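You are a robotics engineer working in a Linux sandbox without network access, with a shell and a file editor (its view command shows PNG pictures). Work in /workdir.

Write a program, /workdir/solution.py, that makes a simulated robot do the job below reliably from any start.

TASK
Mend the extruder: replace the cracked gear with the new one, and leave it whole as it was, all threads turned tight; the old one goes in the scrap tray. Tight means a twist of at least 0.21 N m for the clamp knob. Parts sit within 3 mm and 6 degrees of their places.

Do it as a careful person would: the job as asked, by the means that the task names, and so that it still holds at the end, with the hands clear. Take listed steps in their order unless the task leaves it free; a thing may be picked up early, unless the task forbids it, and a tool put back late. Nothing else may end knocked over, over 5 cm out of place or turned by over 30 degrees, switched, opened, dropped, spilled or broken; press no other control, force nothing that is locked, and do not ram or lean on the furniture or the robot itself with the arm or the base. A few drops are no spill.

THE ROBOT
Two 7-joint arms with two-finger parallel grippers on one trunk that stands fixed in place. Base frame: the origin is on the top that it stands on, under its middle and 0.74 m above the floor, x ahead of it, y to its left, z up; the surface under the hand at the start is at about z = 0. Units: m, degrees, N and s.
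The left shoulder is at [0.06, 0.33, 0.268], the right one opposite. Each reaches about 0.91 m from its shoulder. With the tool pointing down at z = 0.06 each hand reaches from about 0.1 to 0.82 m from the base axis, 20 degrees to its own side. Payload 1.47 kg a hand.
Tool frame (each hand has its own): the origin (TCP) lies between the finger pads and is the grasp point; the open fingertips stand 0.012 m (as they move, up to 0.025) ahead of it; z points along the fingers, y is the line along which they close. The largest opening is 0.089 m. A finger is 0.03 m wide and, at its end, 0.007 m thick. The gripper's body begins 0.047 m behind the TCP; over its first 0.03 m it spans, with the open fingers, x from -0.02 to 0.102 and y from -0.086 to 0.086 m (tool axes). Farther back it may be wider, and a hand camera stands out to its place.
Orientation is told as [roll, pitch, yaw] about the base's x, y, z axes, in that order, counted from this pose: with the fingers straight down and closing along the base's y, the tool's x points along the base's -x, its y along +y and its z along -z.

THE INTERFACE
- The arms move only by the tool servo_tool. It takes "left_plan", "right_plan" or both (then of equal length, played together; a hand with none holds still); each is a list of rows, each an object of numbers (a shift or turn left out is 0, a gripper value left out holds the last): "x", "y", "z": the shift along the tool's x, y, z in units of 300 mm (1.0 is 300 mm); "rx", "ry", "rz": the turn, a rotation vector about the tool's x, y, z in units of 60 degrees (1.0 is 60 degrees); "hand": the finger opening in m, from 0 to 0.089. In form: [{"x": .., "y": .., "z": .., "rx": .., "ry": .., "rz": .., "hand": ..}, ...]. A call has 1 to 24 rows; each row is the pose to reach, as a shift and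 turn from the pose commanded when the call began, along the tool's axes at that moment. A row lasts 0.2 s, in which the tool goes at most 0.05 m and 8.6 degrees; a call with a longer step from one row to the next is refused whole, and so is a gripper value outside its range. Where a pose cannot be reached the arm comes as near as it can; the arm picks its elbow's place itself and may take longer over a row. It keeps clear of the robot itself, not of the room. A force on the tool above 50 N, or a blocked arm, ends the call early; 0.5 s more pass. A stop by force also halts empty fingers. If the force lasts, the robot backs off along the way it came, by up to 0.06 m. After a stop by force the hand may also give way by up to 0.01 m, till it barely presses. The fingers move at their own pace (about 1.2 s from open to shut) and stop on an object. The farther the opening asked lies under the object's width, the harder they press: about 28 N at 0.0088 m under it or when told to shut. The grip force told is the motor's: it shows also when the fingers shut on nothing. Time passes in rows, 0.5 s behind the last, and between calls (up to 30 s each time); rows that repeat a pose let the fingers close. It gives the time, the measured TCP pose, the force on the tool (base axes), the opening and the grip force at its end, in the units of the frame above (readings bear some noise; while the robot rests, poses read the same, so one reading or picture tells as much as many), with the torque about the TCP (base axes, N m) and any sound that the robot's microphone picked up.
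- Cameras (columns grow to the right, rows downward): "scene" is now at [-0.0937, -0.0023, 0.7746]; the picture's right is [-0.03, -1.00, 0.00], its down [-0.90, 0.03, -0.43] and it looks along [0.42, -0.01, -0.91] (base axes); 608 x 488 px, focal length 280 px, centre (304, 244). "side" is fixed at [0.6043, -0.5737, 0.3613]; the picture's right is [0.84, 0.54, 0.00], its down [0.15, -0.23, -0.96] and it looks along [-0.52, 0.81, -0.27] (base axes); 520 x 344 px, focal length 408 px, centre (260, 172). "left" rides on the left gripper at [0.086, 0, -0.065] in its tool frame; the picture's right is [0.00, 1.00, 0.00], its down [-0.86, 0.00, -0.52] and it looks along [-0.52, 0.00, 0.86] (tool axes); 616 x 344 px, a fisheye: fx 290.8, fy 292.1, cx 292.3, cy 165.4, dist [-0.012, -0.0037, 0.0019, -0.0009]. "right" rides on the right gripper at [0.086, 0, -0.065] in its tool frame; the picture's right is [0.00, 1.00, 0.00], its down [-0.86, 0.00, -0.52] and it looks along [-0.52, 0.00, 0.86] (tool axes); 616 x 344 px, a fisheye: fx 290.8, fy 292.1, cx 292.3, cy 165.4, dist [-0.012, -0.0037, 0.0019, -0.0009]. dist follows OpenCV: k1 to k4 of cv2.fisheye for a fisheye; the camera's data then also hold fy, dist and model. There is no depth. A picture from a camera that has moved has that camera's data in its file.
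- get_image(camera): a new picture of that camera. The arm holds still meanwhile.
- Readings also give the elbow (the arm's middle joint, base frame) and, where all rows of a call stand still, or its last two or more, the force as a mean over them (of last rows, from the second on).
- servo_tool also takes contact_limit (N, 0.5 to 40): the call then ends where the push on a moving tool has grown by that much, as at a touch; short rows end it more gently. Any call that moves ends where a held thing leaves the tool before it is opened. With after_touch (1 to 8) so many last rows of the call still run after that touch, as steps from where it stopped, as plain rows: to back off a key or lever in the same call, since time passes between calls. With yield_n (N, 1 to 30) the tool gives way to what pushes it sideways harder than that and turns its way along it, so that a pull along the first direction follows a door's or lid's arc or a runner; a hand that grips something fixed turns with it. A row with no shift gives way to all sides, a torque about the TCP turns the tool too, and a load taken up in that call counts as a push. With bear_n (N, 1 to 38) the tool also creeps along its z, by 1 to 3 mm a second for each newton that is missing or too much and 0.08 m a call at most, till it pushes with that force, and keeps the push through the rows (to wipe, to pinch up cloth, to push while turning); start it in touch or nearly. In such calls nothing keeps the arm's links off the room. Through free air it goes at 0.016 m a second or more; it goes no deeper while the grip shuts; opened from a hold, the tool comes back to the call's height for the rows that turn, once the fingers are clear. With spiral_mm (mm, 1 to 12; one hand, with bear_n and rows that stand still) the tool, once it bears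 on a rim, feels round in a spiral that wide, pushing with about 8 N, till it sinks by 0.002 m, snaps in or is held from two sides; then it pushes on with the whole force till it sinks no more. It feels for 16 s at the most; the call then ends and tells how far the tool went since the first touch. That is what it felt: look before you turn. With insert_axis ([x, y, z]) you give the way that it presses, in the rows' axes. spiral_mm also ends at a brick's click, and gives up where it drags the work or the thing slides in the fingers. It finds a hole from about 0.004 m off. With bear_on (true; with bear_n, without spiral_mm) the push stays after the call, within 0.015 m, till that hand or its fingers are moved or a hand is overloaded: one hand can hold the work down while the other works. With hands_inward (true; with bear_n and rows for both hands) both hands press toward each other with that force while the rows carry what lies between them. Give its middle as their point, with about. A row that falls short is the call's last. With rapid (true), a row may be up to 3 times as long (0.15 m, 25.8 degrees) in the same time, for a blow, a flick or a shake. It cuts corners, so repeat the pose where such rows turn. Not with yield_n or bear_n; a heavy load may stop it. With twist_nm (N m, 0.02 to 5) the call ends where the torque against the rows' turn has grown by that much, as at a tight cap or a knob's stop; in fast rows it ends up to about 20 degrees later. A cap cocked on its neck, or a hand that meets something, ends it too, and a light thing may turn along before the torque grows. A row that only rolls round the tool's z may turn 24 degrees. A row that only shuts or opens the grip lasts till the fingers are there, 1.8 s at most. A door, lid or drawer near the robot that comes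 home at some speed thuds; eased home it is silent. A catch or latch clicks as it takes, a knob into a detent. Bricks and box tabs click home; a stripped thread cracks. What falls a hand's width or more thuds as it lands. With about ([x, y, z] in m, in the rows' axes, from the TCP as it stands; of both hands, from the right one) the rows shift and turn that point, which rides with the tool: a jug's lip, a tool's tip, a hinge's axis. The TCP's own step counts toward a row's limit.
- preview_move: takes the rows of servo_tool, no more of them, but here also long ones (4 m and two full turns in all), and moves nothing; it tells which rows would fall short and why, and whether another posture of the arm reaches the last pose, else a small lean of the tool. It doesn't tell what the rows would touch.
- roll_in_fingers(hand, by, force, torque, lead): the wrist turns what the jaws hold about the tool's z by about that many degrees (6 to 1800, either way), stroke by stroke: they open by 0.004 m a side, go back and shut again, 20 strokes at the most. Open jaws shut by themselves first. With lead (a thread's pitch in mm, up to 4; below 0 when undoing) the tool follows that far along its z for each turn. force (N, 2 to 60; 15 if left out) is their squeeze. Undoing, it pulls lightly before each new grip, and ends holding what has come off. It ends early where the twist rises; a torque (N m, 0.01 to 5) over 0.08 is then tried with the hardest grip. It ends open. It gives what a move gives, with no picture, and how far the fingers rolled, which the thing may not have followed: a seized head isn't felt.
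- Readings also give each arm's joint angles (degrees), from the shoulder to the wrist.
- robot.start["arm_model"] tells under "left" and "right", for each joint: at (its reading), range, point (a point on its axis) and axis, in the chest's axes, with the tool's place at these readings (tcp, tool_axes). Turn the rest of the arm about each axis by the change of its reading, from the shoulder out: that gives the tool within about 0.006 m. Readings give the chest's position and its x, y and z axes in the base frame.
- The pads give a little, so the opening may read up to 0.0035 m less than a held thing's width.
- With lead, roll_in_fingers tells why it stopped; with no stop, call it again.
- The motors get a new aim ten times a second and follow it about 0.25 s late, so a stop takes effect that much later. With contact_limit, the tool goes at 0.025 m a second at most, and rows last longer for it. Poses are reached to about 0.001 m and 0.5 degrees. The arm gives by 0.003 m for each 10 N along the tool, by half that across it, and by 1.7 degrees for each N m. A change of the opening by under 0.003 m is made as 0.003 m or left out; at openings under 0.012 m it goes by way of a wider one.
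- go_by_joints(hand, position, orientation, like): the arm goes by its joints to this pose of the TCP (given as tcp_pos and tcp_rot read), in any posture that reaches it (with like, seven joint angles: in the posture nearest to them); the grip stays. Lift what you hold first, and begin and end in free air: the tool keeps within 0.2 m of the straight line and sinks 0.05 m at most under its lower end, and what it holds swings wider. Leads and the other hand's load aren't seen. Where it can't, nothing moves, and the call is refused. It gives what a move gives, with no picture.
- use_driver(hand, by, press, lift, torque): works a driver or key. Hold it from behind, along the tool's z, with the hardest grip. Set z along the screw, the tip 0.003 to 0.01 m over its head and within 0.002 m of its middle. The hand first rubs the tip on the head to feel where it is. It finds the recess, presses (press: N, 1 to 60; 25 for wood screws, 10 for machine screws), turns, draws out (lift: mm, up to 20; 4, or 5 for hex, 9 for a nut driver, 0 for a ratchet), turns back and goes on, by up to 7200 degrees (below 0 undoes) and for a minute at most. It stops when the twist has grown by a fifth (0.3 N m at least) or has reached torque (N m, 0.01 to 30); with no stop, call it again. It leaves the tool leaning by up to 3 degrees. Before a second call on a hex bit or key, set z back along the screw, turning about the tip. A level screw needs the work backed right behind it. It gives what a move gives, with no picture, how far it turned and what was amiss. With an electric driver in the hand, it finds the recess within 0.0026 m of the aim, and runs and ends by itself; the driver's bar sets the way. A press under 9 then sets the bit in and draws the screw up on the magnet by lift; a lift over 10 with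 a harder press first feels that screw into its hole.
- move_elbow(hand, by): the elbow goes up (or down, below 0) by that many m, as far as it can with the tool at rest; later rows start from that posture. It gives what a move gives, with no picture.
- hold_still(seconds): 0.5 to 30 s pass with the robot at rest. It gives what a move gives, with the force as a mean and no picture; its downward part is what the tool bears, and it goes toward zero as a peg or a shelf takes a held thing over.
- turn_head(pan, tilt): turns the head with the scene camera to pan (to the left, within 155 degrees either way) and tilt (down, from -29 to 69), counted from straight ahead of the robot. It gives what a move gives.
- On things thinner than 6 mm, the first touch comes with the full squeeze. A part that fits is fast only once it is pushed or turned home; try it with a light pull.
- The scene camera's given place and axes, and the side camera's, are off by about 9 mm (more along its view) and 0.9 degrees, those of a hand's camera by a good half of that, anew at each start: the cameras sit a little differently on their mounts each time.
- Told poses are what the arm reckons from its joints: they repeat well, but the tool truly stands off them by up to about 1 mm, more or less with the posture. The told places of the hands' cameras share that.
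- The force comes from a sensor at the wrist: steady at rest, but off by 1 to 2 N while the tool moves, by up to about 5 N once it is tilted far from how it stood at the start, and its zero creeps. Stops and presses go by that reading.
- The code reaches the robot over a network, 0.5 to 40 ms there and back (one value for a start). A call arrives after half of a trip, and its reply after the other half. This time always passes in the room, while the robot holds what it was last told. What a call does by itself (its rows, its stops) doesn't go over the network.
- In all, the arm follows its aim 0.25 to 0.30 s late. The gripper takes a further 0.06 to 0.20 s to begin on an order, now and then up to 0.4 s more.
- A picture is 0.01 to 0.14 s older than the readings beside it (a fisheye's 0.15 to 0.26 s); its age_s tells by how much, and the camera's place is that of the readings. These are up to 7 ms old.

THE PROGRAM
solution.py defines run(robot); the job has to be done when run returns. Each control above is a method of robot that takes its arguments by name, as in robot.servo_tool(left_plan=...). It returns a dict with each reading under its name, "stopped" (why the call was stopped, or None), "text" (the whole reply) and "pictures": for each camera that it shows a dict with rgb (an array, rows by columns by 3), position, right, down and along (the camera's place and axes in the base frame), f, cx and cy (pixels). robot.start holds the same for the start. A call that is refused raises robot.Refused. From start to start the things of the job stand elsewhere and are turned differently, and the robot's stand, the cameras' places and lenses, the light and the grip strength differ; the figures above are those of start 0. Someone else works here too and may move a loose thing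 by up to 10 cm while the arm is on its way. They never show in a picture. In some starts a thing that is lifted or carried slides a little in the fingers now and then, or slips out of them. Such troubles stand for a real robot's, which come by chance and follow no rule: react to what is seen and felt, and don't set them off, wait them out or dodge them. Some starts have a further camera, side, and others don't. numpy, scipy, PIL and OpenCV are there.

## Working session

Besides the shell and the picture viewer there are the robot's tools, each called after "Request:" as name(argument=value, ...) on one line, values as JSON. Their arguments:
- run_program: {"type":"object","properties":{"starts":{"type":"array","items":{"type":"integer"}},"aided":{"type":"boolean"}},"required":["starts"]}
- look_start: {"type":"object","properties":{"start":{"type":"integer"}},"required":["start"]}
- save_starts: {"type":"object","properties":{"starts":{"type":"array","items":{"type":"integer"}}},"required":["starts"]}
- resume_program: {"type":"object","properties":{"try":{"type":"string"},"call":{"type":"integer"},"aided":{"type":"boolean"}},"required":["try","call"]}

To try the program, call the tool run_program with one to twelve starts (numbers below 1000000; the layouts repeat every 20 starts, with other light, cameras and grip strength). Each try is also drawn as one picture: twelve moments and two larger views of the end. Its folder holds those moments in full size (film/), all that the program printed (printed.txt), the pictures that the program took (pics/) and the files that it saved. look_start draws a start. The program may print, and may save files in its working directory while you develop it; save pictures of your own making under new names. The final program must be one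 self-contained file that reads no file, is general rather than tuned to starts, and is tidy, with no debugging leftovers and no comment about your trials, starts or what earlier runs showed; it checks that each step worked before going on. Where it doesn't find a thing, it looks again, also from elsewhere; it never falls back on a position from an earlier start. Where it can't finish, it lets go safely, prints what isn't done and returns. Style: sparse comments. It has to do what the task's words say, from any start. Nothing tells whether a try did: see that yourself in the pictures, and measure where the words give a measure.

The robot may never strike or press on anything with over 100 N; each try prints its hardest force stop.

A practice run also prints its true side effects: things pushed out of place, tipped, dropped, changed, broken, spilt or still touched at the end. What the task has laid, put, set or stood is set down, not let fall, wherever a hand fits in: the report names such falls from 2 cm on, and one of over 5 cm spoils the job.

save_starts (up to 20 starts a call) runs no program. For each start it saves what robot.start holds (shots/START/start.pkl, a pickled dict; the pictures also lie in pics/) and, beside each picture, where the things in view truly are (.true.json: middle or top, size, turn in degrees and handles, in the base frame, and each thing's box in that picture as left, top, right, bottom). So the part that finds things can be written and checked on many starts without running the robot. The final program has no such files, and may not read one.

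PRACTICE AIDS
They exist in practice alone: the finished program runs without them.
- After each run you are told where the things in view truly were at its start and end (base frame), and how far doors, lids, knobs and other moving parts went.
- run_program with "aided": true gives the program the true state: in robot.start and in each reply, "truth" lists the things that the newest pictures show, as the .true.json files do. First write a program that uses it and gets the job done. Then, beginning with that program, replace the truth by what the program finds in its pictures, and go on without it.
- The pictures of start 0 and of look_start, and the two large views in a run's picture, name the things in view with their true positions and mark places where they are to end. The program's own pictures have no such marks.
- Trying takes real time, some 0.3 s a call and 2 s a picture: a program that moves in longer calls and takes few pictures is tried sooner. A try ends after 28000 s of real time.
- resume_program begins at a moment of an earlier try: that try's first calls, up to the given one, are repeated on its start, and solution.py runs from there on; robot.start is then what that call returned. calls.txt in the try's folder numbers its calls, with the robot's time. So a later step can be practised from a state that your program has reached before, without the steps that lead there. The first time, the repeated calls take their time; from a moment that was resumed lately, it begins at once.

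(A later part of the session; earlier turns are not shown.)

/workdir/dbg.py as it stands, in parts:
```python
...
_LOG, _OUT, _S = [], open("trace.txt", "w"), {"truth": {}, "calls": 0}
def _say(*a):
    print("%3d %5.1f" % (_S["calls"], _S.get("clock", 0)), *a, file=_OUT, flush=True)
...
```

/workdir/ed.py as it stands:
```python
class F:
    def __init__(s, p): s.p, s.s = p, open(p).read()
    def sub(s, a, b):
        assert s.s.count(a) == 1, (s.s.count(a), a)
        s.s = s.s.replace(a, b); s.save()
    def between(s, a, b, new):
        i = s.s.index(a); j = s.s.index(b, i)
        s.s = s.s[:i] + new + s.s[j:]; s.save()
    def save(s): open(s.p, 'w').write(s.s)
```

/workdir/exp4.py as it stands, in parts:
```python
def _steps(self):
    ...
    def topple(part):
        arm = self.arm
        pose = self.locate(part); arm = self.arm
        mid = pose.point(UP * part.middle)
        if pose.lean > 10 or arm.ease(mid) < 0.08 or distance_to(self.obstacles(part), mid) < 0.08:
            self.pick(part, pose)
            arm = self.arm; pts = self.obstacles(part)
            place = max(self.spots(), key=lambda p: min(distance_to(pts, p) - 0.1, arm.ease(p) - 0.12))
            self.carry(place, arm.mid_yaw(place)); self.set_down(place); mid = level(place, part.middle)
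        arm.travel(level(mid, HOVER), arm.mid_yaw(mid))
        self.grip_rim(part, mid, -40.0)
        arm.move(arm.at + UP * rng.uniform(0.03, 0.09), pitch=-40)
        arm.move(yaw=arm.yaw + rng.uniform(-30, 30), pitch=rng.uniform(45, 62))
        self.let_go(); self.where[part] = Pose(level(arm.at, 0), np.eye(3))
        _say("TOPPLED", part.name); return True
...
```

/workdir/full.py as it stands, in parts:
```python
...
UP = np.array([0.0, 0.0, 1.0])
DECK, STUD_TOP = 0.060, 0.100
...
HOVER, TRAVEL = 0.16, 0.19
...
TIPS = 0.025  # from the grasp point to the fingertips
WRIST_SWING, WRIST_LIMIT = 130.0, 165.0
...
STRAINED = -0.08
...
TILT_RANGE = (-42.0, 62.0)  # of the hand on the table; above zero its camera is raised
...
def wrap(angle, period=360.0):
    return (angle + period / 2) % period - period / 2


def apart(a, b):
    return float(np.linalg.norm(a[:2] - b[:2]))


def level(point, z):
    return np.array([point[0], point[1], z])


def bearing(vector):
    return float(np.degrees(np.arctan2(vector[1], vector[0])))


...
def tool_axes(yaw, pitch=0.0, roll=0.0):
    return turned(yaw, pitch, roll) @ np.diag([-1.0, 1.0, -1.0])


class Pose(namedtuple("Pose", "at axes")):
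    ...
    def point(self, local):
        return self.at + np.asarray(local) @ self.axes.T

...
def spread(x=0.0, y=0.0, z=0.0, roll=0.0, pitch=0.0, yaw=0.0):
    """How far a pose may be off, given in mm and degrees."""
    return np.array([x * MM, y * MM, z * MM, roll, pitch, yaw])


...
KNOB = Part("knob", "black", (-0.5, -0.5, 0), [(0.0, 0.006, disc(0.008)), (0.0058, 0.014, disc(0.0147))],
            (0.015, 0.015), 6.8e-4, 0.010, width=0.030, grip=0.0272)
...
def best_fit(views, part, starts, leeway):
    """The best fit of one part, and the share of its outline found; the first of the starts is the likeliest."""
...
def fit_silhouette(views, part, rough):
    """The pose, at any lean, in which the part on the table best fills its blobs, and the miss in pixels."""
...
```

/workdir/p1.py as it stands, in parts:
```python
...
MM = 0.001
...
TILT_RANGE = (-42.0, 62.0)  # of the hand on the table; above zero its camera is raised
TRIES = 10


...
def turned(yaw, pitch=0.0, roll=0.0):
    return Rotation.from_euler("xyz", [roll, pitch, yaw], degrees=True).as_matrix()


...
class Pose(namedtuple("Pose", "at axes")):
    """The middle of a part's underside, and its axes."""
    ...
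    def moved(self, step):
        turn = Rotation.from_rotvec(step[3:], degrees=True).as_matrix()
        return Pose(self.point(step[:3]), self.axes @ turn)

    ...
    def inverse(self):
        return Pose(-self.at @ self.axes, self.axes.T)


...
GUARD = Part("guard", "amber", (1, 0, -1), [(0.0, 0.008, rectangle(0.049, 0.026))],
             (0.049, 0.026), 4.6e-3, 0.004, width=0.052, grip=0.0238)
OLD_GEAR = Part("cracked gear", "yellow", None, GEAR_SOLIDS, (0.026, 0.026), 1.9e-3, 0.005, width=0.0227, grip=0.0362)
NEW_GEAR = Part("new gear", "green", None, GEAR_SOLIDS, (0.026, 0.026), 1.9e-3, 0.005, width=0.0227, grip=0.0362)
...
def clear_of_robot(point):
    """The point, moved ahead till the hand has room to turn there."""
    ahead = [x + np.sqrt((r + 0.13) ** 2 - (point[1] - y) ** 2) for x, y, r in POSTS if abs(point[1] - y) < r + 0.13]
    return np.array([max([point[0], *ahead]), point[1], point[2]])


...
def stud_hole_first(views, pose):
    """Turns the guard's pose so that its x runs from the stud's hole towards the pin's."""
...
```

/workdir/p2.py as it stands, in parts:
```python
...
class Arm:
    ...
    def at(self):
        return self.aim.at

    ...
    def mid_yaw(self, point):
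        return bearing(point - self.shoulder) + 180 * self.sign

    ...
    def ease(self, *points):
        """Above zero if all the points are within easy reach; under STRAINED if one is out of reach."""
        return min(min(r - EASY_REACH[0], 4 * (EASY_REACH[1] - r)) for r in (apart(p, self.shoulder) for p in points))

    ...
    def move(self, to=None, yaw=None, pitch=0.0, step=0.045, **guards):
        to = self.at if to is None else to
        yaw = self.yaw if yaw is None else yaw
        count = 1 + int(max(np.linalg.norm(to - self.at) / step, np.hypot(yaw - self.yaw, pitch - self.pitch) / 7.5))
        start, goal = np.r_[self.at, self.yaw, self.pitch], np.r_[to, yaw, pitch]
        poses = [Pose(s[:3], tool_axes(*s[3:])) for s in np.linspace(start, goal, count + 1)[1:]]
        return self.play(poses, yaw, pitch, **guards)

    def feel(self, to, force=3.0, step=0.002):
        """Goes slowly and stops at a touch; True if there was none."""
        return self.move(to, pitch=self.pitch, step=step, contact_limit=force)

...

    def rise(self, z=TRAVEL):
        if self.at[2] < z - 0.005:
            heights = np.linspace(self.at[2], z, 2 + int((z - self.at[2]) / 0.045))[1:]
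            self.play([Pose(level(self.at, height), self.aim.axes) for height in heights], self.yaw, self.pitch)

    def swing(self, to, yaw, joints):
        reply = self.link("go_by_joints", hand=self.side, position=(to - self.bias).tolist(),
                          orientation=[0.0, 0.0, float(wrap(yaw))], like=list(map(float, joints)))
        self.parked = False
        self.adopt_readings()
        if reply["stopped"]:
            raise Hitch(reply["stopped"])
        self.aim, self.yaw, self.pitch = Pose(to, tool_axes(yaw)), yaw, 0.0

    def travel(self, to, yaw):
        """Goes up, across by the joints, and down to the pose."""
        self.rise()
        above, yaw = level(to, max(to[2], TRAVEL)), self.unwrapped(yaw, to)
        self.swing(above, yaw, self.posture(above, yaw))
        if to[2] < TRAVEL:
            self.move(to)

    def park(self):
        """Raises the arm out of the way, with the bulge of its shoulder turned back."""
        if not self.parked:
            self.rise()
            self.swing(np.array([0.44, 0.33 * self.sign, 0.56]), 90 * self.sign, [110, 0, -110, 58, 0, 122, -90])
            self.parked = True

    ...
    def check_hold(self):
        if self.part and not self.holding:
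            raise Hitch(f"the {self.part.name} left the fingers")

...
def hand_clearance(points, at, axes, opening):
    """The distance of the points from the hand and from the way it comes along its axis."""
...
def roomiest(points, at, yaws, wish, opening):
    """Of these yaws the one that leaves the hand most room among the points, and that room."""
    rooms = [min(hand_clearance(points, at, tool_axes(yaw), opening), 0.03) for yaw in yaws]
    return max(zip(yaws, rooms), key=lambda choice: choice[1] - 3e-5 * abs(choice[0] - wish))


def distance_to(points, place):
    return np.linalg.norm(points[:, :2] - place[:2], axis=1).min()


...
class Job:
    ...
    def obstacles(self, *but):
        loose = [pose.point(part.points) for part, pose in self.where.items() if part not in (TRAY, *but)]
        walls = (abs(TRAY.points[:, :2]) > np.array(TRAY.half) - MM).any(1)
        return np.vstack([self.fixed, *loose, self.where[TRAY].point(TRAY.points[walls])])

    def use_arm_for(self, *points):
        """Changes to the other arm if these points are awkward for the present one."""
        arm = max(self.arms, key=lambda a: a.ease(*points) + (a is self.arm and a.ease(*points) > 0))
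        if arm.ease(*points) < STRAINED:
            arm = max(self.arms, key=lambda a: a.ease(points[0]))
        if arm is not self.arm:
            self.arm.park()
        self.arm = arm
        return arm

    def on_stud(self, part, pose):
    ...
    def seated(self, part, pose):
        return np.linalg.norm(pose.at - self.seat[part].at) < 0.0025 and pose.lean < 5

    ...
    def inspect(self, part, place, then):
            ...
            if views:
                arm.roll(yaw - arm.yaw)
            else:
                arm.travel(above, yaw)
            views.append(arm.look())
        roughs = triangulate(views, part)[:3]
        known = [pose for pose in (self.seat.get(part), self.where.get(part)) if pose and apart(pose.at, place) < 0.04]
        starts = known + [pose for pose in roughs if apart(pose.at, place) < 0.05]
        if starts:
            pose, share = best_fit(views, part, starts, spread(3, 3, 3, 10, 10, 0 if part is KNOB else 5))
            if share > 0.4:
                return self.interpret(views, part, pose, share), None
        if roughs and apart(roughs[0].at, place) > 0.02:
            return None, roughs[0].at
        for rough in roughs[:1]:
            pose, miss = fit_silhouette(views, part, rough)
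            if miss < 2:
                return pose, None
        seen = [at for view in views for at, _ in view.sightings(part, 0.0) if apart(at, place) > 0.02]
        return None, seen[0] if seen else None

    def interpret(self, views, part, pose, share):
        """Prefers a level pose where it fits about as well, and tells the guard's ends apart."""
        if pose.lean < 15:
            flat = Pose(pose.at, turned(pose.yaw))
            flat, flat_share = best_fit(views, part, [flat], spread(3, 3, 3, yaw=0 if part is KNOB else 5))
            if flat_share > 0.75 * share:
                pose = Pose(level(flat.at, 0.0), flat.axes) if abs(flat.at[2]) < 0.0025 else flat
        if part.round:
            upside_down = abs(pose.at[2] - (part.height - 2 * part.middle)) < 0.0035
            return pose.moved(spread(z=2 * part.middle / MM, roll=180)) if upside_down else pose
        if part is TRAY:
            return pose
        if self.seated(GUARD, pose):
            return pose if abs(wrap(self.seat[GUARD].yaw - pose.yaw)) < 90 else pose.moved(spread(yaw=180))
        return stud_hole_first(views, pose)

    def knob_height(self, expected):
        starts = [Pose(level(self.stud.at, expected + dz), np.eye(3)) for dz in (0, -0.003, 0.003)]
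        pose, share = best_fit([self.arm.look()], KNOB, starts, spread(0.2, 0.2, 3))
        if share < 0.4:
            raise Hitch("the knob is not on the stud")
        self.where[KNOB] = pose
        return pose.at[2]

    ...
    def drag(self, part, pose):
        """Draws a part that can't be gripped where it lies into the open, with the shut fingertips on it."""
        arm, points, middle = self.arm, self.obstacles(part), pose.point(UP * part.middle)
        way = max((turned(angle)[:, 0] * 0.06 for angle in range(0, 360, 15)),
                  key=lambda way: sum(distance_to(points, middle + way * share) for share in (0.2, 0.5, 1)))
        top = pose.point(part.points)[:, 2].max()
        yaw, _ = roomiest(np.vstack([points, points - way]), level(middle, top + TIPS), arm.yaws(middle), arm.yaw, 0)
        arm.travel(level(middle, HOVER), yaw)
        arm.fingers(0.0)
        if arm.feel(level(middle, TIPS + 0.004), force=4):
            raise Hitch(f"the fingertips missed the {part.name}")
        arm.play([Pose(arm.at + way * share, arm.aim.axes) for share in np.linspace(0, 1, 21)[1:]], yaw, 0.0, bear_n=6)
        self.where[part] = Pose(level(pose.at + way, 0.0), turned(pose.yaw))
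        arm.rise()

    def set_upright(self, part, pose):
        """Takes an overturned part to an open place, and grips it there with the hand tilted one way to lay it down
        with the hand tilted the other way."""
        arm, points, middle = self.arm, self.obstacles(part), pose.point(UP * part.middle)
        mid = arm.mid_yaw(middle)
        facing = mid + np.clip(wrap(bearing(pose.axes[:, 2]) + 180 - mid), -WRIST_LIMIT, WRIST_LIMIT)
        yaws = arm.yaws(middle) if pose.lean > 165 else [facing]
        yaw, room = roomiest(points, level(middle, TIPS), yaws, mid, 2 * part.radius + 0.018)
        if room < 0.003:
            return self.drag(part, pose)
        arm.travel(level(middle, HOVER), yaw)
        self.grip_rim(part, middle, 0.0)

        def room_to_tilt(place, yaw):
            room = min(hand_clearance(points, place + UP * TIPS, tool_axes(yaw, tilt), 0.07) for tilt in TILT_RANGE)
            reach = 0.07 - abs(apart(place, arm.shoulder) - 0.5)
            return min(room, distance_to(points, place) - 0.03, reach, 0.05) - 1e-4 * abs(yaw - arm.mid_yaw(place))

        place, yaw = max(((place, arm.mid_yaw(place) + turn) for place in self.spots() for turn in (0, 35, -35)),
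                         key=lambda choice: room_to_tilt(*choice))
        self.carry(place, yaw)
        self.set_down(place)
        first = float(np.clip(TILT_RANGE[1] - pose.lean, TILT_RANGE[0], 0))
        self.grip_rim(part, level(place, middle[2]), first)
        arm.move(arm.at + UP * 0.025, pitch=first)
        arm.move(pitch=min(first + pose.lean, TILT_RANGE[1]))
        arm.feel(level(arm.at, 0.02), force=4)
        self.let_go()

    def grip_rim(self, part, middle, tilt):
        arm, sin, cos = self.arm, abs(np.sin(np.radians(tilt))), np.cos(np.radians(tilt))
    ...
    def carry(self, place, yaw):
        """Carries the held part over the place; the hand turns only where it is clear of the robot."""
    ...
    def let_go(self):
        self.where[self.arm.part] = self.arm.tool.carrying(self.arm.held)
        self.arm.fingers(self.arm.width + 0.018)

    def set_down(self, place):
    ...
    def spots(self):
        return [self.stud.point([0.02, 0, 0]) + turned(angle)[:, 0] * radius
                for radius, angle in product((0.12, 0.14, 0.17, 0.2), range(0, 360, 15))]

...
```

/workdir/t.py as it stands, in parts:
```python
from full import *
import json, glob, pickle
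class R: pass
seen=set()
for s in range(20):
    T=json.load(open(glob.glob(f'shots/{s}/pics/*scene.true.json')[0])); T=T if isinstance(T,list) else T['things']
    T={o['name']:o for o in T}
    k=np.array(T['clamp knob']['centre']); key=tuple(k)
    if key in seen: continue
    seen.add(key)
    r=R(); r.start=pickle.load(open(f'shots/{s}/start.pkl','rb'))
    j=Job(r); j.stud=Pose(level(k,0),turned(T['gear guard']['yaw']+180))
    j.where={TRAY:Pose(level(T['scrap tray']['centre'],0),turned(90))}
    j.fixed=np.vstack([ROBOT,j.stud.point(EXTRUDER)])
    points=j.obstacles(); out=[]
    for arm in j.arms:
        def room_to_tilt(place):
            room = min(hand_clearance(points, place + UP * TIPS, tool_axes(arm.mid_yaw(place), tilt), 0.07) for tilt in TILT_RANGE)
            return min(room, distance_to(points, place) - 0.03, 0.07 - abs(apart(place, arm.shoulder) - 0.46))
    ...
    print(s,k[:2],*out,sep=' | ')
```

```bash
cd /workdir; python3 - <<'EOF'
from ed import F
f=F('p2.py')
f.sub("(0.12, 0.14, 0.17, 0.2), range", "(0.12, 0.14, 0.17, 0.2, 0.24), range")
f.sub('''        if arm is not self.arm:
            self.arm.park()
        self.arm = arm
        return arm
''','''        return self.use(arm)
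''')
f.sub('''    def use_arm_for(''','''    def use(self, arm):
        if arm is not self.arm:
            self.arm.park()
        self.arm = arm
        return arm

    def use_arm_for(''')
f.sub('''        self.arm.park()
        self.arm, arm.mount, arm.bias = arm, np.zeros(6), np.zeros(3)
''','''        self.use(arm)
        arm.mount, arm.bias = np.zeros(6), np.zeros(3)
''')
f.between("        arm, points, middle = self.arm, self.obstacles(part), pose.point(UP * part.middle)\n        mid =", "        first = float(", '''        points, middle = self.obstacles(part), pose.point(UP * part.middle)

        def room_to_tilt(arm, place):
            tilted = [tool_axes(arm.mid_yaw(place), tilt) for tilt in TILT_RANGE]
            return min(*(hand_clearance(points, place + UP * TIPS, axes, 0.07) for axes in tilted),
                       distance_to(points, place) - 0.03, 0.07 - abs(apart(place, arm.shoulder) - 0.45),
                       arm.ease(middle) - STRAINED)

        arm, place = max(product(self.arms, self.spots()), key=lambda choice: room_to_tilt(*choice))
        mid = arm.mid_yaw(middle)
        facing = mid + np.clip(wrap(bearing(pose.axes[:, 2]) + 180 - mid), -WRIST_LIMIT, WRIST_LIMIT)
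        yaws = arm.yaws(middle) if pose.lean > 165 else [facing]
        yaw, room = roomiest(points, level(middle, TIPS), yaws, mid, 2 * part.radius + 0.018)
        if room < 0.003:
            return self.drag(part, pose)
        self.use(arm).travel(level(middle, HOVER), yaw)
        self.grip_rim(part, middle, 0.0)
        self.carry(place, arm.mid_yaw(place))
        self.set_down(place)
''')
f.sub('''        arm.feel(level(arm.at, 0.02), force=4)
        self.let_go()
''','''        arm.feel(level(arm.at, 0.02), force=4)
        self.let_go()
        arm.move(arm.at + UP * 0.04, pitch=arm.pitch)
''')
f.between("    def rise(self", "    def swing(", '''    def rise(self, z=TRAVEL):
        if self.at[2] < z - 0.005:
            self.move(level(self.at, z))

''')
f.between("        if starts:\n            pose, share = best_fit", "        seen = [at for view in views", '''        roughs = [pose for pose in roughs if apart(pose.at, place) < 0.05] or roughs
        pose, share = None, 0.0
        if starts:
            pose, share = best_fit(views, part, starts, spread(3, 3, 3, 10, 10, 0 if part is KNOB else 5))
        if roughs and share < 0.4 and apart(roughs[0].at, place) > 0.02:
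            return None, roughs[0].at
        if roughs and roughs[0].at[2] < DECK - 0.01 and (share < 0.75 or pose.lean > 15):
            toppled, miss = fit_silhouette(views, part, roughs[0])
            if miss < 1.5 and (share < 0.4 or 25 < toppled.lean < 155):
                return toppled, None
        if share >= 0.4:
            return self.interpret(views, part, pose, share), None
''')
f=F('exp4.py')
f.sub("arm.ease(mid) < 0.08 or", "abs(apart(mid, arm.shoulder) - 0.45) > 0.06 or")
f.sub("arm.ease(p) - 0.12", "0.05 - abs(apart(p, arm.shoulder) - 0.45)")
f.sub("arm.move(yaw=arm.yaw + rng.uniform(-30, 30), pitch", "arm.move(pitch")
f.sub("rng.uniform(0.03, 0.09)", "rng.uniform(0.02, 0.06)")
EOF
cat p1.py p2.py > full.py; python3 t.py; cat p1.py p2.py dbg.py exp4.py > solution.py
```

```text
0 | [0.27  0.018] | 0.023 [0.5 0.1] 0.5 n=1 | 0.042 [ 0.48 -0.08] 0.49 n=3
1 | [ 0.27  -0.132] | 0.002 [0.48 0.01] 0.53 n=0 | 0.021 [ 0.5  -0.17] 0.47 n=1
2 | [ 0.22  -0.032] | 0.028 [0.45 0.05] 0.48 n=1 | 0.028 [ 0.43 -0.13] 0.42 n=2
3 | [ 0.27  -0.082] | 0.008 [0.48 0.06] 0.5 n=0 | 0.025 [ 0.48 -0.18] 0.44 n=2
4 | [0.32  0.068] | 0.013 [ 0.26 -0.14] 0.51 n=0 | 0.044 [ 0.44 -0.12] 0.43 n=3
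6 | [ 0.22  -0.082] | 0.018 [0.45 0.  ] 0.51 n=0 | 0.024 [ 0.45 -0.12] 0.44 n=1
7 | [ 0.32  -0.132] | -0.000 [ 0.2  -0.18] 0.53 n=0 | 0.034 [ 0.49 -0.28] 0.43 n=1
8 | [0.32  0.018] | 0.010 [0.53 0.16] 0.5 n=0 | 0.042 [ 0.49 -0.13] 0.47 n=2
9 | [ 0.32  -0.032] | 0.008 [0.53 0.11] 0.52 n=0 | 0.035 [ 0.49 -0.18] 0.45 n=2
12 | [0.23  0.082] | 0.023 [0.46 0.12] 0.45 n=1 | 0.018 [0.42 0.01] 0.5 n=0
14 | [ 0.32  -0.082] | 0.001 [ 0.2  -0.13] 0.48 n=0 | 0.036 [ 0.49 -0.23] 0.44 n=3
15 | [ 0.27  -0.032] | 0.007 [0.48 0.11] 0.47 n=0 | 0.040 [ 0.48 -0.13] 0.46 n=1
```

Request:
run_program(starts=[0,2,7], aided=true)

```text
start 0: the program ran to its end; ended at 810 s after 585 calls; force stops 0; side effects: none; picture: runs/033_start0/film.png
truly, at the start (base frame, m): new gear middle [0.21, -0.185, 0.012], turned 141.0 degrees; gear guard middle [0.27, 0.039, 0.088], turned -90.0 degrees; clamp knob middle [0.27, 0.018, 0.099], turned -90.0 degrees; cracked gear middle [0.27, 0.018, 0.072], turned -82.0 degrees; scrap top [0.28, 0.23, 0.004], turned -90.0 degrees; scrap tray middle [0.28, 0.23, 0.014], turned -90.0 degrees; wireless module middle [0.325, -0.31, 0.007], turned -84.0 degrees; stepper driver middle [0.26, -0.315, 0.012], turned 90.0 degrees; stepper driver middle [0.32, -0.375, 0.012], turned -78.0 degrees; stepper driver middle [0.2, -0.315, 0.012], turned 0.0 degrees; stepper driver middle [0.26, -0.375, 0.012], turned -98.0 degrees
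truly, at the end (base frame, m): new gear middle [0.46, -0.118, 0.012], turned 155.0 degrees; gear guard middle [0.27, 0.039, 0.088], turned -90.0 degrees; clamp knob middle [0.097, 0.137, 0.007], turned -16.0 degrees; cracked gear middle [0.27, 0.018, 0.072], turned -82.0 degrees; scrap top [0.28, 0.23, 0.004], turned -90.0 degrees; scrap tray middle [0.28, 0.23, 0.014], turned -90.0 degrees
Trying again: the new gear lay badly
Trying again: the knob lay badly
Trying again: the knob lay badly
Trying again: the new gear lay badly
Trying again: a pose was out of reach
Trying again: a pose was out of reach
Trying again: a pose was out of reach
Trying again: a pose was out of reach
Trying again: a pose was out of reach
Trying again: a pose was out of reach
Trying again: a pose was out of reach
Trying again: a pose was out of reach
Trying again: a pose was out of reach
Trying again: a pose was out of reach
Stopped: a pose was out of reach. Not done: x; x; x; x; x; x.

start 2: the program ran to its end; ended at 1112 s after 733 calls; force stops 0; side effects: none; picture: runs/033_start2/film.png
truly, at the start (base frame, m): new gear middle [0.176, -0.201, 0.012], turned -35.0 degrees; gear guard middle [0.22, -0.011, 0.088], turned -90.0 degrees; clamp knob middle [0.22, -0.032, 0.099], turned -90.0 degrees; cracked gear middle [0.22, -0.032, 0.072], turned -82.0 degrees; scrap top [0.23, 0.18, 0.004], turned -90.0 degrees; scrap tray middle [0.23, 0.18, 0.014], turned -90.0 degrees; wireless module middle [0.275, -0.36, 0.007], turned -84.0 degrees; stepper driver middle [0.21, -0.365, 0.012], turned 90.0 degrees; stepper driver middle [0.27, -0.425, 0.012], turned -78.0 degrees
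truly, at the end (base frame, m): new gear middle [0.445, 0.035, 0.012], turned 84.0 degrees; gear guard middle [0.22, -0.011, 0.088], turned -90.0 degrees; clamp knob middle [0.483, -0.113, 0.007], turned -127.0 degrees; cracked gear middle [0.22, -0.032, 0.072], turned -82.0 degrees; scrap top [0.23, 0.18, 0.004], turned -90.0 degrees; wireless module middle [0.275, -0.36, 0.007], turned -84.0 degrees; stepper driver middle [0.21, -0.365, 0.012], turned 90.0 degrees; stepper driver middle [0.27, -0.425, 0.012], turned -78.0 degrees; scrap tray middle [0.23, 0.18, 0.014], turned -90.0 degrees
Trying again: the new gear lay badly
Trying again: the knob lay badly
Trying again: the knob lay badly
Trying again: the knob lay badly
Trying again: the knob lay badly
Trying again: the knob lay badly
Trying again: the knob lay badly
Trying again: the new gear lay badly
Trying again: a pose was out of reach
Trying again: a pose was out of reach
Trying again: the knob lay badly
Trying again: stopped in row 6 (right hand): the arm was blocked (hand on something outside); the commanded pose is now the measured one
Trying again: stopped in row 6 (right hand): the arm was blocked; the commanded pose is now the measured one
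Trying again: stopped in row 6 (right hand): the arm was blocked (hand on something outside); the commanded pose is now the measured one
Trying again: stopped in row 6 (right hand): the arm was blocked (hand on something outside); the commanded pose is now the measured one
Trying again: stopped in row 6 (right hand): the arm was blocked (hand on something outside); the commanded pose is now the measured one
Trying again: stopped in row 6 (right hand): the arm was blocked; the commanded pose is now the measured one
Trying again: stopped in row 6 (right hand): the arm was blocked (hand on something outside); the commanded pose is now the measured one
Stopped: stopped in row 6 (right hand): the arm was blocked (hand on something outside); the commanded pose is now the measured one. Not done: x; x; x; x; x; x.

start 7: the program ran to its end; ended at 1018 s after 671 calls; force stops 0; side effects: none; picture: runs/033_start7/film.png
truly, at the start (base frame, m): new gear middle [0.439, 0.0, 0.012], turned -104.0 degrees; gear guard middle [0.32, -0.111, 0.088], turned -90.0 degrees; clamp knob middle [0.32, -0.132, 0.099], turned -90.0 degrees; cracked gear middle [0.32, -0.132, 0.072], turned -82.0 degrees; scrap top [0.33, 0.08, 0.004], turned -90.0 degrees; scrap tray middle [0.33, 0.08, 0.014], turned -90.0 degrees; wireless module middle [0.375, -0.46, 0.007], turned -84.0 degrees; stepper driver middle [0.31, -0.465, 0.012], turned 90.0 degrees; stepper driver middle [0.25, -0.465, 0.012], turned 0.0 degrees; stepper driver middle [0.37, -0.525, 0.012], turned -78.0 degrees; stepper driver middle [0.31, -0.525, 0.012], turned -98.0 degrees; stepper driver middle [0.25, -0.525, 0.012], turned -90.0 degrees
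truly, at the end (base frame, m): new gear middle [0.506, -0.27, 0.012], turned -1.0 degrees; gear guard middle [0.32, -0.111, 0.088], turned -90.0 degrees; clamp knob middle [0.554, -0.172, 0.007], turned -6.0 degrees; cracked gear middle [0.32, -0.132, 0.072], turned -82.0 degrees; scrap top [0.33, 0.08, 0.004], turned -90.0 degrees; scrap tray middle [0.33, 0.08, 0.014], turned -90.0 degrees; wireless module middle [0.375, -0.46, 0.007], turned -84.0 degrees; stepper driver middle [0.31, -0.465, 0.012], turned 90.0 degrees
Trying again: the new gear lay badly
Trying again: the knob lay badly
Trying again: the knob lay badly
Trying again: the knob lay badly
Trying again: the new gear lay badly
Trying again: the knob lay badly
Trying again: the new gear lay badly
Trying again: the knob lay badly
The extruder is mended.
```

```bash
cd /workdir; for s in 0 2 7; do echo == $s; awk '$1>122' runs/033_start$s/trace.txt | grep -vE "park|let go| grip |lay badly" | sed -E 's/\| err.*(tilt)/| \1/; s/array//g; s/\{.name.*tilt.: ([0-9]+).*/ tilt \1/' | cut -c1-150 | uniq -f2 | head -48; done
```

```text
== 0
123 176.9 inspect left 1.25 knob at [433.6  -4.1   0. ] yaw -101.0 lean 0.0 | tilt 0
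131 184.0 inspect left 0.9 new gear at [ 209.6 -184.3    0. ] yaw 6.2 lean 0.0 | tilt 0
158 231.4 TOPPLED new gear
167 240.4 inspect left 0.14 ('MISS', 'new gear', ([0.482, 0.157, 0.   ]), ([0.50093837, 0.15014632, 0.02098544]),  tilt 90
175 247.4 inspect left sil0.49 new gear at [509.8 146.6  25.6] yaw 67.5 lean 88.3 | tilt 90
199 297.6 UPRIGHT new gear lean 88 pitch 62 [ 442. -130.   64.] [3.0, 42.9, 23.8, 161.3, 1.7, -82.7, -17.4]
209 309.2 inspect right 0.72 new gear at [ 437.2 -134.2    0. ] yaw -2.8 lean 0.0 | tilt 0
217 316.5 inspect right 1.28 knob at [434.4  -3.9   0. ] yaw -100.8 lean 0.0 | tilt 0
228 337.0 TOPPLED knob
237 346.5 inspect right 0.0 ('MISS', 'knob', ([0.447, 0.007, 0.   ]), ([ 0.507167  ,  0.0644472 , -0.00904211]),  tilt 180
245 353.5 inspect right 1.24 knob at [506.6  64.7  13.4] yaw -0.0 lean 180.0 | tilt 180
269 399.9 UPRIGHT knob lean 180 pitch 62 [483. 157.  65.] [16.7, 38.9, 6.2, 157.4, 1.8, -78.3, -4.4]
280 412.2 inspect left sil0.45 knob at [501.9 153.2  13.4] yaw 63.8 lean 89.2 | tilt 90
303 455.5 UPRIGHT knob lean 89 pitch 62 [486. 156.  65.] [23.3, 38.7, -1.3, 157.1, -0.5, -77.9, 0.8]
314 467.9 inspect left 1.25 knob at [502.5 147.5   0. ] yaw -0.1 lean 0.0 | tilt 0
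322 475.5 inspect left 0.87 new gear at [ 438.2 -134.3    0. ] yaw -2.4 lean 0.0 | tilt 0
349 520.5 TOPPLED new gear
358 530.2 inspect left 0.26 ('MISS', 'new gear', ([ 0.171, -0.138,  0.   ]), ([ 0.15452155, -0.10085507,  0.0114628 ]),  tilt 136
366 536.8 inspect left sil0.55 new gear at [151.6 -96.5  23.4] yaw 135.3 lean 134.4 | tilt 136
390 589.6 UPRIGHT new gear lean 134 pitch 62 [ 448. -127.   64.] [8.7, 41.2, 18.3, 160.4, 1.3, -81.7, -12.9]
400 600.8 inspect right 0.78 new gear at [ 460.3 -117.2    0. ] yaw 4.3 lean 0.0 | tilt 0
408 608.5 inspect right 1.24 knob at [502.5 147.1   0. ] yaw 0.0 lean 0.0 | tilt 0
429 639.5 HITCH a pose was out of reach ['topple', 'grip_rim', 'move', 'g', 'play']
440 650.1 inspect right 1.16 knob at [ 96.4 138.8   0. ] yaw 28.3 lean 0.0 | tilt 0
446 658.1 HITCH a pose was out of reach ['topple', 'grip_rim', 'move', 'g', 'play']
457 668.5 inspect right 1.18 knob at [ 96.6 138.6   0. ] yaw 28.3 lean 0.0 | tilt 0
463 676.4 HITCH a pose was out of reach ['topple', 'grip_rim', 'move', 'g', 'play']
474 687.0 inspect right 1.12 knob at [ 96.8 138.7   0. ] yaw 28.4 lean 0.0 | tilt 0
480 694.7 HITCH a pose was out of reach ['topple', 'grip_rim', 'move', 'g', 'play']
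491 705.5 inspect right 1.14 knob at [ 96.5 138.8   0. ] yaw 28.5 lean 0.0 | tilt 0
497 713.2 HITCH a pose was out of reach ['topple', 'grip_rim', 'move', 'g', 'play']
508 723.9 inspect right 1.15 knob at [ 96.8 138.7   0. ] yaw 28.7 lean 0.0 | tilt 0
514 731.9 HITCH a pose was out of reach ['topple', 'grip_rim', 'move', 'g', 'play']
525 742.4 inspect right 1.1 knob at [ 96.8 138.9   0. ] yaw 28.6 lean 0.0 | tilt 0
531 750.4 HITCH a pose was out of reach ['topple', 'grip_rim', 'move', 'g', 'play']
542 761.0 inspect right 1.15 knob at [ 96.6 138.8   0. ] yaw 28.7 lean 0.0 | tilt 0
548 768.8 HITCH a pose was out of reach ['topple', 'grip_rim', 'move', 'g', 'play']
559 779.4 inspect right 1.09 knob at [ 96.8 139.    0. ] yaw 28.8 lean 0.0 | tilt 0
565 787.5 HITCH a pose was out of reach ['topple', 'grip_rim', 'move', 'g', 'play']
576 798.0 inspect right 1.11 knob at [ 96.7 138.6   0. ] yaw 28.5 lean 0.0 | tilt 0
582 806.0 HITCH a pose was out of reach ['topple', 'grip_rim', 'move', 'g', 'play']
585 809.6 elbow out 0.364 0.483 back -0.014
== 2
124 180.2 inspect left 1.24 knob at [384.1 -56.    0. ] yaw -100.1 lean 0.0 | tilt 0
132 187.8 inspect left 0.85 new gear at [ 174.4 -200.6    0. ] yaw -4.7 lean 0.0 | tilt 0
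160 234.0 TOPPLED new gear
169 243.4 inspect left 0.95 new gear at [411.  112.5  21.3] yaw -5.3 lean 180.0 | tilt 180
192 286.8 UPRIGHT new gear lean 180 pitch 62 [461.  43.  73.] [38.4, 36.1, -3.5, 152.6, -1.5, -70.3, 2.2]
202 298.6 inspect left 0.83 new gear at [456.   43.7   0. ] yaw 4.4 lean 0.0 | tilt 0
210 306.5 inspect left 1.24 knob at [384.1 -56.    0. ] yaw -100.1 lean 0.0 | tilt 0
221 326.0 TOPPLED knob
230 335.7 inspect left 0.0 ('MISS', 'knob', ([ 0.395, -0.069,  0.   ]), ([ 0.471776  , -0.16721169, -0.00482264]),  tilt 180
238 342.9 inspect left 1.25 knob at [ 470.7 -166.9   14. ] yaw -0.0 lean 180.0 | tilt 180
262 390.1 UPRIGHT knob lean 180 pitch 62 [ 432. -129.   65.] [28.5, 39.7, 0.0, 162.6, 0.1, -84.3, 0.1]
273 402.7 inspect right sil0.80 knob at [ 469.3 -118.    15.6] yaw 132.5 lean 106.1 | tilt 90
296 454.2 UPRIGHT knob lean 106 pitch 62 [ 441. -125.   65.] [44.1, 40.5, -15.2, 161.3, -1.1, -82.4, 10.6]
307 466.9 inspect right 1.28 knob at [ 455.3 -115.5   14. ] yaw 0.0 lean 180.0 | tilt 180
330 510.1 UPRIGHT knob lean 180 pitch 62 [ 432. -129.   65.] [62.3, 46.5, -32.5, 162.7, -2.4, -84.7, 25.4]
341 523.2 inspect right sil0.64 knob at [ 465.1 -110.    15.9] yaw 165.1 lean 106.1 | tilt 90
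364 574.1 UPRIGHT knob lean 106 pitch 62 [ 441. -125.   65.] [46.2, 41.3, -17.0, 161.2, -0.6, -83.0, 12.2]
375 586.9 inspect right 1.26 knob at [ 456.4 -114.5   13.3] yaw 0.0 lean 180.0 | tilt 180
398 630.1 UPRIGHT knob lean 180 pitch 62 [ 433. -129.   65.] [58.2, 45.0, -28.7, 162.4, -2.2, -84.5, 21.6]
409 643.0 inspect right sil0.57 knob at [ 443.3 -106.2   11.6] yaw -89.1 lean 77.9 | tilt 90
432 685.0 UPRIGHT knob lean 78 pitch 62 [ 431. -130.   65.] [53.2, 43.2, -24.0, 162.8, -2.0, -84.6, 17.9]
443 699.6 inspect right 1.26 knob at [ 445.2 -121.1    0. ] yaw -0.0 lean 0.0 | tilt 0
451 706.8 inspect right 1.01 new gear at [457.1  43.3   0. ] yaw 3.8 lean 0.0 | tilt 0
478 753.6 TOPPLED new gear
487 763.1 inspect right 0.9 new gear at [368.7  16.6  21.8] yaw 3.7 lean 180.0 | tilt 180
511 810.4 UPRIGHT new gear lean 180 pitch 62 [461.  43.  74.] [28.3, 36.7, 8.1, 152.6, 2.3, -71.0, -5.5]
521 821.8 inspect left 0.84 new gear at [443.7  35.7   0. ] yaw -5.6 lean 0.0 | tilt 0
529 829.8 inspect left 1.26 knob at [ 444.8 -121.2    0. ] yaw -0.0 lean 0.0 | tilt 0
542 848.1 HITCH a pose was out of reach ['topple', 'carry', 'move', 'g', 'play']
558 870.0 inspect left 1.23 knob at [366.3 -97.7   0. ] yaw 4.0 lean 0.0 | tilt 0
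571 887.9 HITCH a pose was out of reach ['topple', 'carry', 'move', 'g', 'play']
587 909.8 inspect left 1.25 knob at [366.5 -97.7  17.4] yaw 2.2 lean 180.0 | tilt 0
611 957.1 UPRIGHT knob lean 180 pitch 62 [ 429. -131.   65.] [30.5, 39.8, -2.5, 163.2, -0.9, -85.0, 1.6]
622 969.6 inspect right 1.28 knob at [ 483.3 -112.9    0. ] yaw 0.0 lean 0.0 | tilt 0
628 977.9 STOP servo_tool stopped in row 6 (right hand): the arm was blocked (hand on something outside); the commanded pose is now the measured one
628 977.9 HITCH stopped in row 6 (right hand): the arm was blocked (hand on something outside); the commanded pose is now the measured one ['topple', 
639 990.0 inspect right 1.25 knob at [ 482.9 -112.7    0. ] yaw 0.1 lean 0.0 | tilt 0
645 999.0 STOP servo_tool stopped in row 6 (right hand): the arm was blocked; the commanded pose is now the measured one
645 999.0 HITCH stopped in row 6 (right hand): the arm was blocked; the commanded pose is now the measured one ['topple', 'grip_rim', 'move', 'g', 'pl
656 1012.6 inspect right 1.26 knob at [ 482.9 -112.7    0. ] yaw 0.1 lean 0.0 | tilt 0
662 1021.8 STOP servo_tool stopped in row 6 (right hand): the arm was blocked (hand on something outside); the commanded pose is now the measured one
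662 1021.8 HITCH stopped in row 6 (right hand): the arm was blocked (hand on something outside); the commanded pose is now the measured one ['topple',
673 1033.9 inspect right 1.27 knob at [ 482.8 -112.8    0. ] yaw 0.2 lean 0.0 | tilt 0
679 1043.1 STOP servo_tool stopped in row 6 (right hand): the arm was blocked (hand on something outside); the commanded pose is now the measured one
679 1043.1 HITCH stopped in row 6 (right hand): the arm was blocked (hand on something outside); the commanded pose is now the measured one ['topple',
690 1054.9 inspect right 1.27 knob at [ 482.9 -112.8    0. ] yaw 0.2 lean 0.0 | tilt 0
696 1064.1 STOP servo_tool stopped in row 6 (right hand): the arm was blocked (hand on something outside); the commanded pose is now the measured one
696 1064.1 HITCH stopped in row 6 (right hand): the arm was blocked (hand on something outside); the commanded pose is now the measured one ['topple',
== 7
123 174.8 inspect left 1.17 knob at [ 487.6 -111.9    0. ] yaw -100.4 lean 0.0 | tilt 0
131 181.7 inspect left 0.94 new gear at [438.    0.1   0. ] yaw 0.9 lean 0.0 | tilt 0
158 228.2 TOPPLED new gear
167 237.7 inspect left 0.39 ('MISS', 'new gear', ([ 0.156, -0.16 ,  0.   ]), ([ 0.15320485, -0.13810176,  0.01384114]),  tilt 136
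175 244.8 inspect left sil0.66 new gear at [ 154.9 -141.9   23.4] yaw 88.8 lean 133.8 | tilt 136
199 296.1 UPRIGHT new gear lean 134 pitch 62 [497.  52.  64.] [3.8, 44.7, 30.2, 147.1, 4.7, -69.5, -22.5]
209 308.0 inspect left 0.84 new gear at [501.7  52.3   0. ] yaw -5.0 lean 0.0 | tilt 0
217 316.5 inspect left 1.26 knob at [ 488.3 -111.9    0. ] yaw -100.3 lean 0.0 | tilt 0
243 358.4 TOPPLED knob
252 368.6 inspect left 0.0 ('MISS', 'knob', ([ 0.159, -0.172,  0.   ]), ([ 0.18445929, -0.26272367, -0.0070027 ]),  tilt 180
260 376.1 inspect left 1.24 knob at [ 184.6 -261.8   14.5] yaw -0.0 lean 180.0 | tilt 180
284 423.4 UPRIGHT knob lean 180 pitch 62 [ 217. -177.   65.] [92.4, 41.2, -21.0, 145.4, -3.6, -66.2, 15.2]
295 435.5 inspect left 1.26 knob at [ 232.6 -218.2   14.4] yaw -0.0 lean 180.0 | tilt 180
318 480.8 UPRIGHT knob lean 180 pitch 62 [ 218. -177.   65.] [60.1, 40.3, 13.5, 145.2, 2.4, -66.6, -9.6]
329 492.5 inspect left sil0.78 knob at [ 225.  -194.    16.5] yaw -3.0 lean 131.3 | tilt 90
338 516.6 DRAG knob [ 225. -194.   17.] -> [ 167. -179.    0.]
338 516.6 UPRIGHT knob lean 131 pitch 0 [ 170. -185.  190.] [75.3, 12.7, 2.8, 107.6, -0.7, 59.6, -93.9]
348 528.8 inspect left 1.26 knob at [ 203.6 -184.3    0. ] yaw -0.2 lean 0.0 | tilt 0
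356 536.0 inspect left 0.89 new gear at [501.5  52.    0. ] yaw -5.1 lean 0.0 | tilt 0
383 579.8 TOPPLED new gear
392 588.9 inspect left 0.97 new gear at [181.4 -61.2  23.5] yaw 8.2 lean 180.0 | tilt 180
417 640.6 UPRIGHT new gear lean 180 pitch 62 [ 500. -280.   73.] [0.4, 36.7, 6.4, 160.9, 1.2, -79.5, -4.0]
427 651.7 inspect right 0.81 new gear at [ 500.4 -279.4    0. ] yaw -7.8 lean 0.0 | tilt 0
436 663.9 inspect left 1.22 knob at [ 203.9 -184.6    0. ] yaw -0.1 lean 0.0 | tilt 0
462 707.5 TOPPLED knob
471 717.1 inspect left 0.0 ('MISS', 'knob', ([ 0.159, -0.172,  0.   ]), ([ 0.17139643, -0.23737649, -0.00696209]),  tilt 180
479 724.4 inspect left 1.24 knob at [ 172.  -236.7   14.7] yaw 0.0 lean 180.0 | tilt 180
503 771.3 UPRIGHT knob lean 180 pitch 62 [493.  56.  65.] [25.8, 38.7, 6.8, 148.6, 0.9, -68.6, -4.6]
514 783.5 inspect left 1.23 knob at [491.8  59.6   0. ] yaw -0.1 lean 0.0 | tilt 0
523 794.5 inspect right 0.95 new gear at [ 500.5 -279.8    0. ] yaw -7.8 lean 0.0 | tilt 0
534 815.9 TOPPLED new gear
543 825.3 inspect right 0.26 ('MISS', 'new gear', ([ 0.504, -0.279,  0.   ]), ([ 0.4782881 , -0.27469792,  0.01162285]),  tilt 136
551 832.2 inspect right sil0.61 new gear at [ 473.5 -273.8   22.4] yaw 59.4 lean 133.0 | tilt 136
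574 877.4 UPRIGHT new gear lean 133 pitch 62 [ 499. -280.   64.] [7.2, 39.2, -0.8, 159.8, -0.2, -81.1, 0.5]
584 888.4 inspect right 0.84 new gear at [ 505.9 -270.     0. ] yaw -1.6 lean 0.0 | tilt 0
592 896.9 inspect right 1.24 knob at [491.7  59.1   0. ] yaw -0.2 lean 0.0 | tilt 0
618 940.3 TOPPLED knob
627 951.2 inspect right 0.0 ('MISS', 'knob', ([ 0.504, -0.105,  0.   ]), ([ 0.58227769, -0.06444066, -0.00699637]),  tilt 0
635 959.6 inspect right 1.26 knob at [581.  -65.   14.5] yaw 0.0 lean 180.0 | tilt 0
658 1003.6 UPRIGHT knob lean 180 pitch 62 [ 556. -173.   65.] [14.9, 39.0, 2.9, 147.2, 0.4, -68.0, -1.9]
669 1016.0 inspect right 1.23 knob at [ 552.8 -172.5    0. ] yaw -0.0 lean 0.0 | tilt 0
671 1018.5 elbow out 0.3429 0.435 back -0.0581
```

```bash
cd /workdir; python3 - <<'EOF'
from ed import F
f=F('p1.py')
f.sub("TRIES = 10\n","TRIES = 12\n")
f=F('p2.py')
f.between("        def room_to_tilt(arm, place):", "        arm, place = max(product", '''        def room_to_tilt(arm, place):
            tilted = [tool_axes(arm.mid_yaw(place), tilt) for tilt in TILT_RANGE]
            wrist = place - tilted[0][:, 2] * 0.37
            return min(*(hand_clearance(points, place + UP * TIPS, axes, 0.07) for axes in tilted),
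                       distance_to(points, place) - 0.03, 0.45 - apart(wrist, self.stud.at),
                       0.07 - abs(apart(place, arm.shoulder) - 0.45), arm.ease(middle) - STRAINED)

''')
f.between("    def interpret(self", "    def knob_height", '''    def interpret(self, views, part, pose, share):
        """Prefers a level pose where it fits about as well, and tells the part's sides and ends apart."""
        if pose.lean < 15:
            flat = Pose(pose.at, turned(pose.yaw))
            flat, flat_share = best_fit(views, part, [flat], spread(3, 3, 3, yaw=0 if part is KNOB else 5))
            pose = flat if flat_share > 0.75 * share else pose
        if part.round and 0.62 < pose.at[2] / (part.height - 2 * part.middle) < 1.4:
            return pose.moved(spread(z=2 * part.middle / MM, roll=180))
        if pose.lean < 1 and pose.at[2] < 0.0025:
            pose = Pose(level(pose.at, 0.0), pose.axes)
        if part is not GUARD:
            return pose
        if self.seated(GUARD, pose):
            return pose if abs(wrap(self.seat[GUARD].yaw - pose.yaw)) < 90 else pose.moved(spread(yaw=180))
        return stud_hole_first(views, pose)

''')
EOF
cat > exp3.py <<'EOF'


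_carry = Job.carry
def _drop(self, place, yaw):
    arm = self.arm
    if "rng" not in _S: _S["rng"] = np.random.default_rng(int(abs(self.stud.at[0]) * 1e7) % 9973); _S["left"] = {}
    who = [f.name for f in _tb.extract_stack()]
    rng, key = _S["rng"], (arm.part, "onto_stud" in who)
    left = _S["left"].setdefault(key, {GUARD: 2, KNOB: 1, OLD_GEAR: 1, NEW_GEAR: 2}[arm.part])
    if left and "set_upright" not in who and "recover" not in who:
        _S["left"][key] -= 1
        spot = self.stud.point([0.02, 0, 0]) + turned(rng.uniform(0, 360))[:, 0] * rng.uniform(0.02, 0.09)
        _carry(self, clear_of_robot(spot), arm.yaw)
        for o in (arm.width + 0.02, 0.0): self.link("servo_tool", **{arm.side + "_plan": [{"hand": o}]})
        _say("DROPPED", arm.part.name, (self.stud.inverse().point(arm.at) * 1000).round())
        arm.check_hold()
    _carry(self, place, yaw)
Job.carry = _drop
EOF
cat p1.py p2.py dbg.py exp3.py > solution.py; python3 -c "import solution"; rm -f trace.txt
cat > tr.sh <<'EOF'
#!/bin/bash
# usage: tr.sh RUNDIR [from-call] ; compact trace
awk -v n=${2:-0} '$1>=n' runs/$1/trace.txt | grep -vE "park|let go| grip |lay badly|knob z|calib|left the fingers|bear ->|elbow" | sed -E 's/\| err.*(tilt)/| \1/; s/array//g; s/\{.name.*centre.: (\[[^]]*\]).*tilt.: ([0-9]+).*/ \1 tilt \2/; s/([0-9]\.[0-9]{3})[0-9]+/\1/g; s/ +/ /g; s/^ ?([0-9]+) [0-9.]+/\1/' | cut -c1-140
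EOF
chmod +x tr.sh
```

```text
(no output)
```

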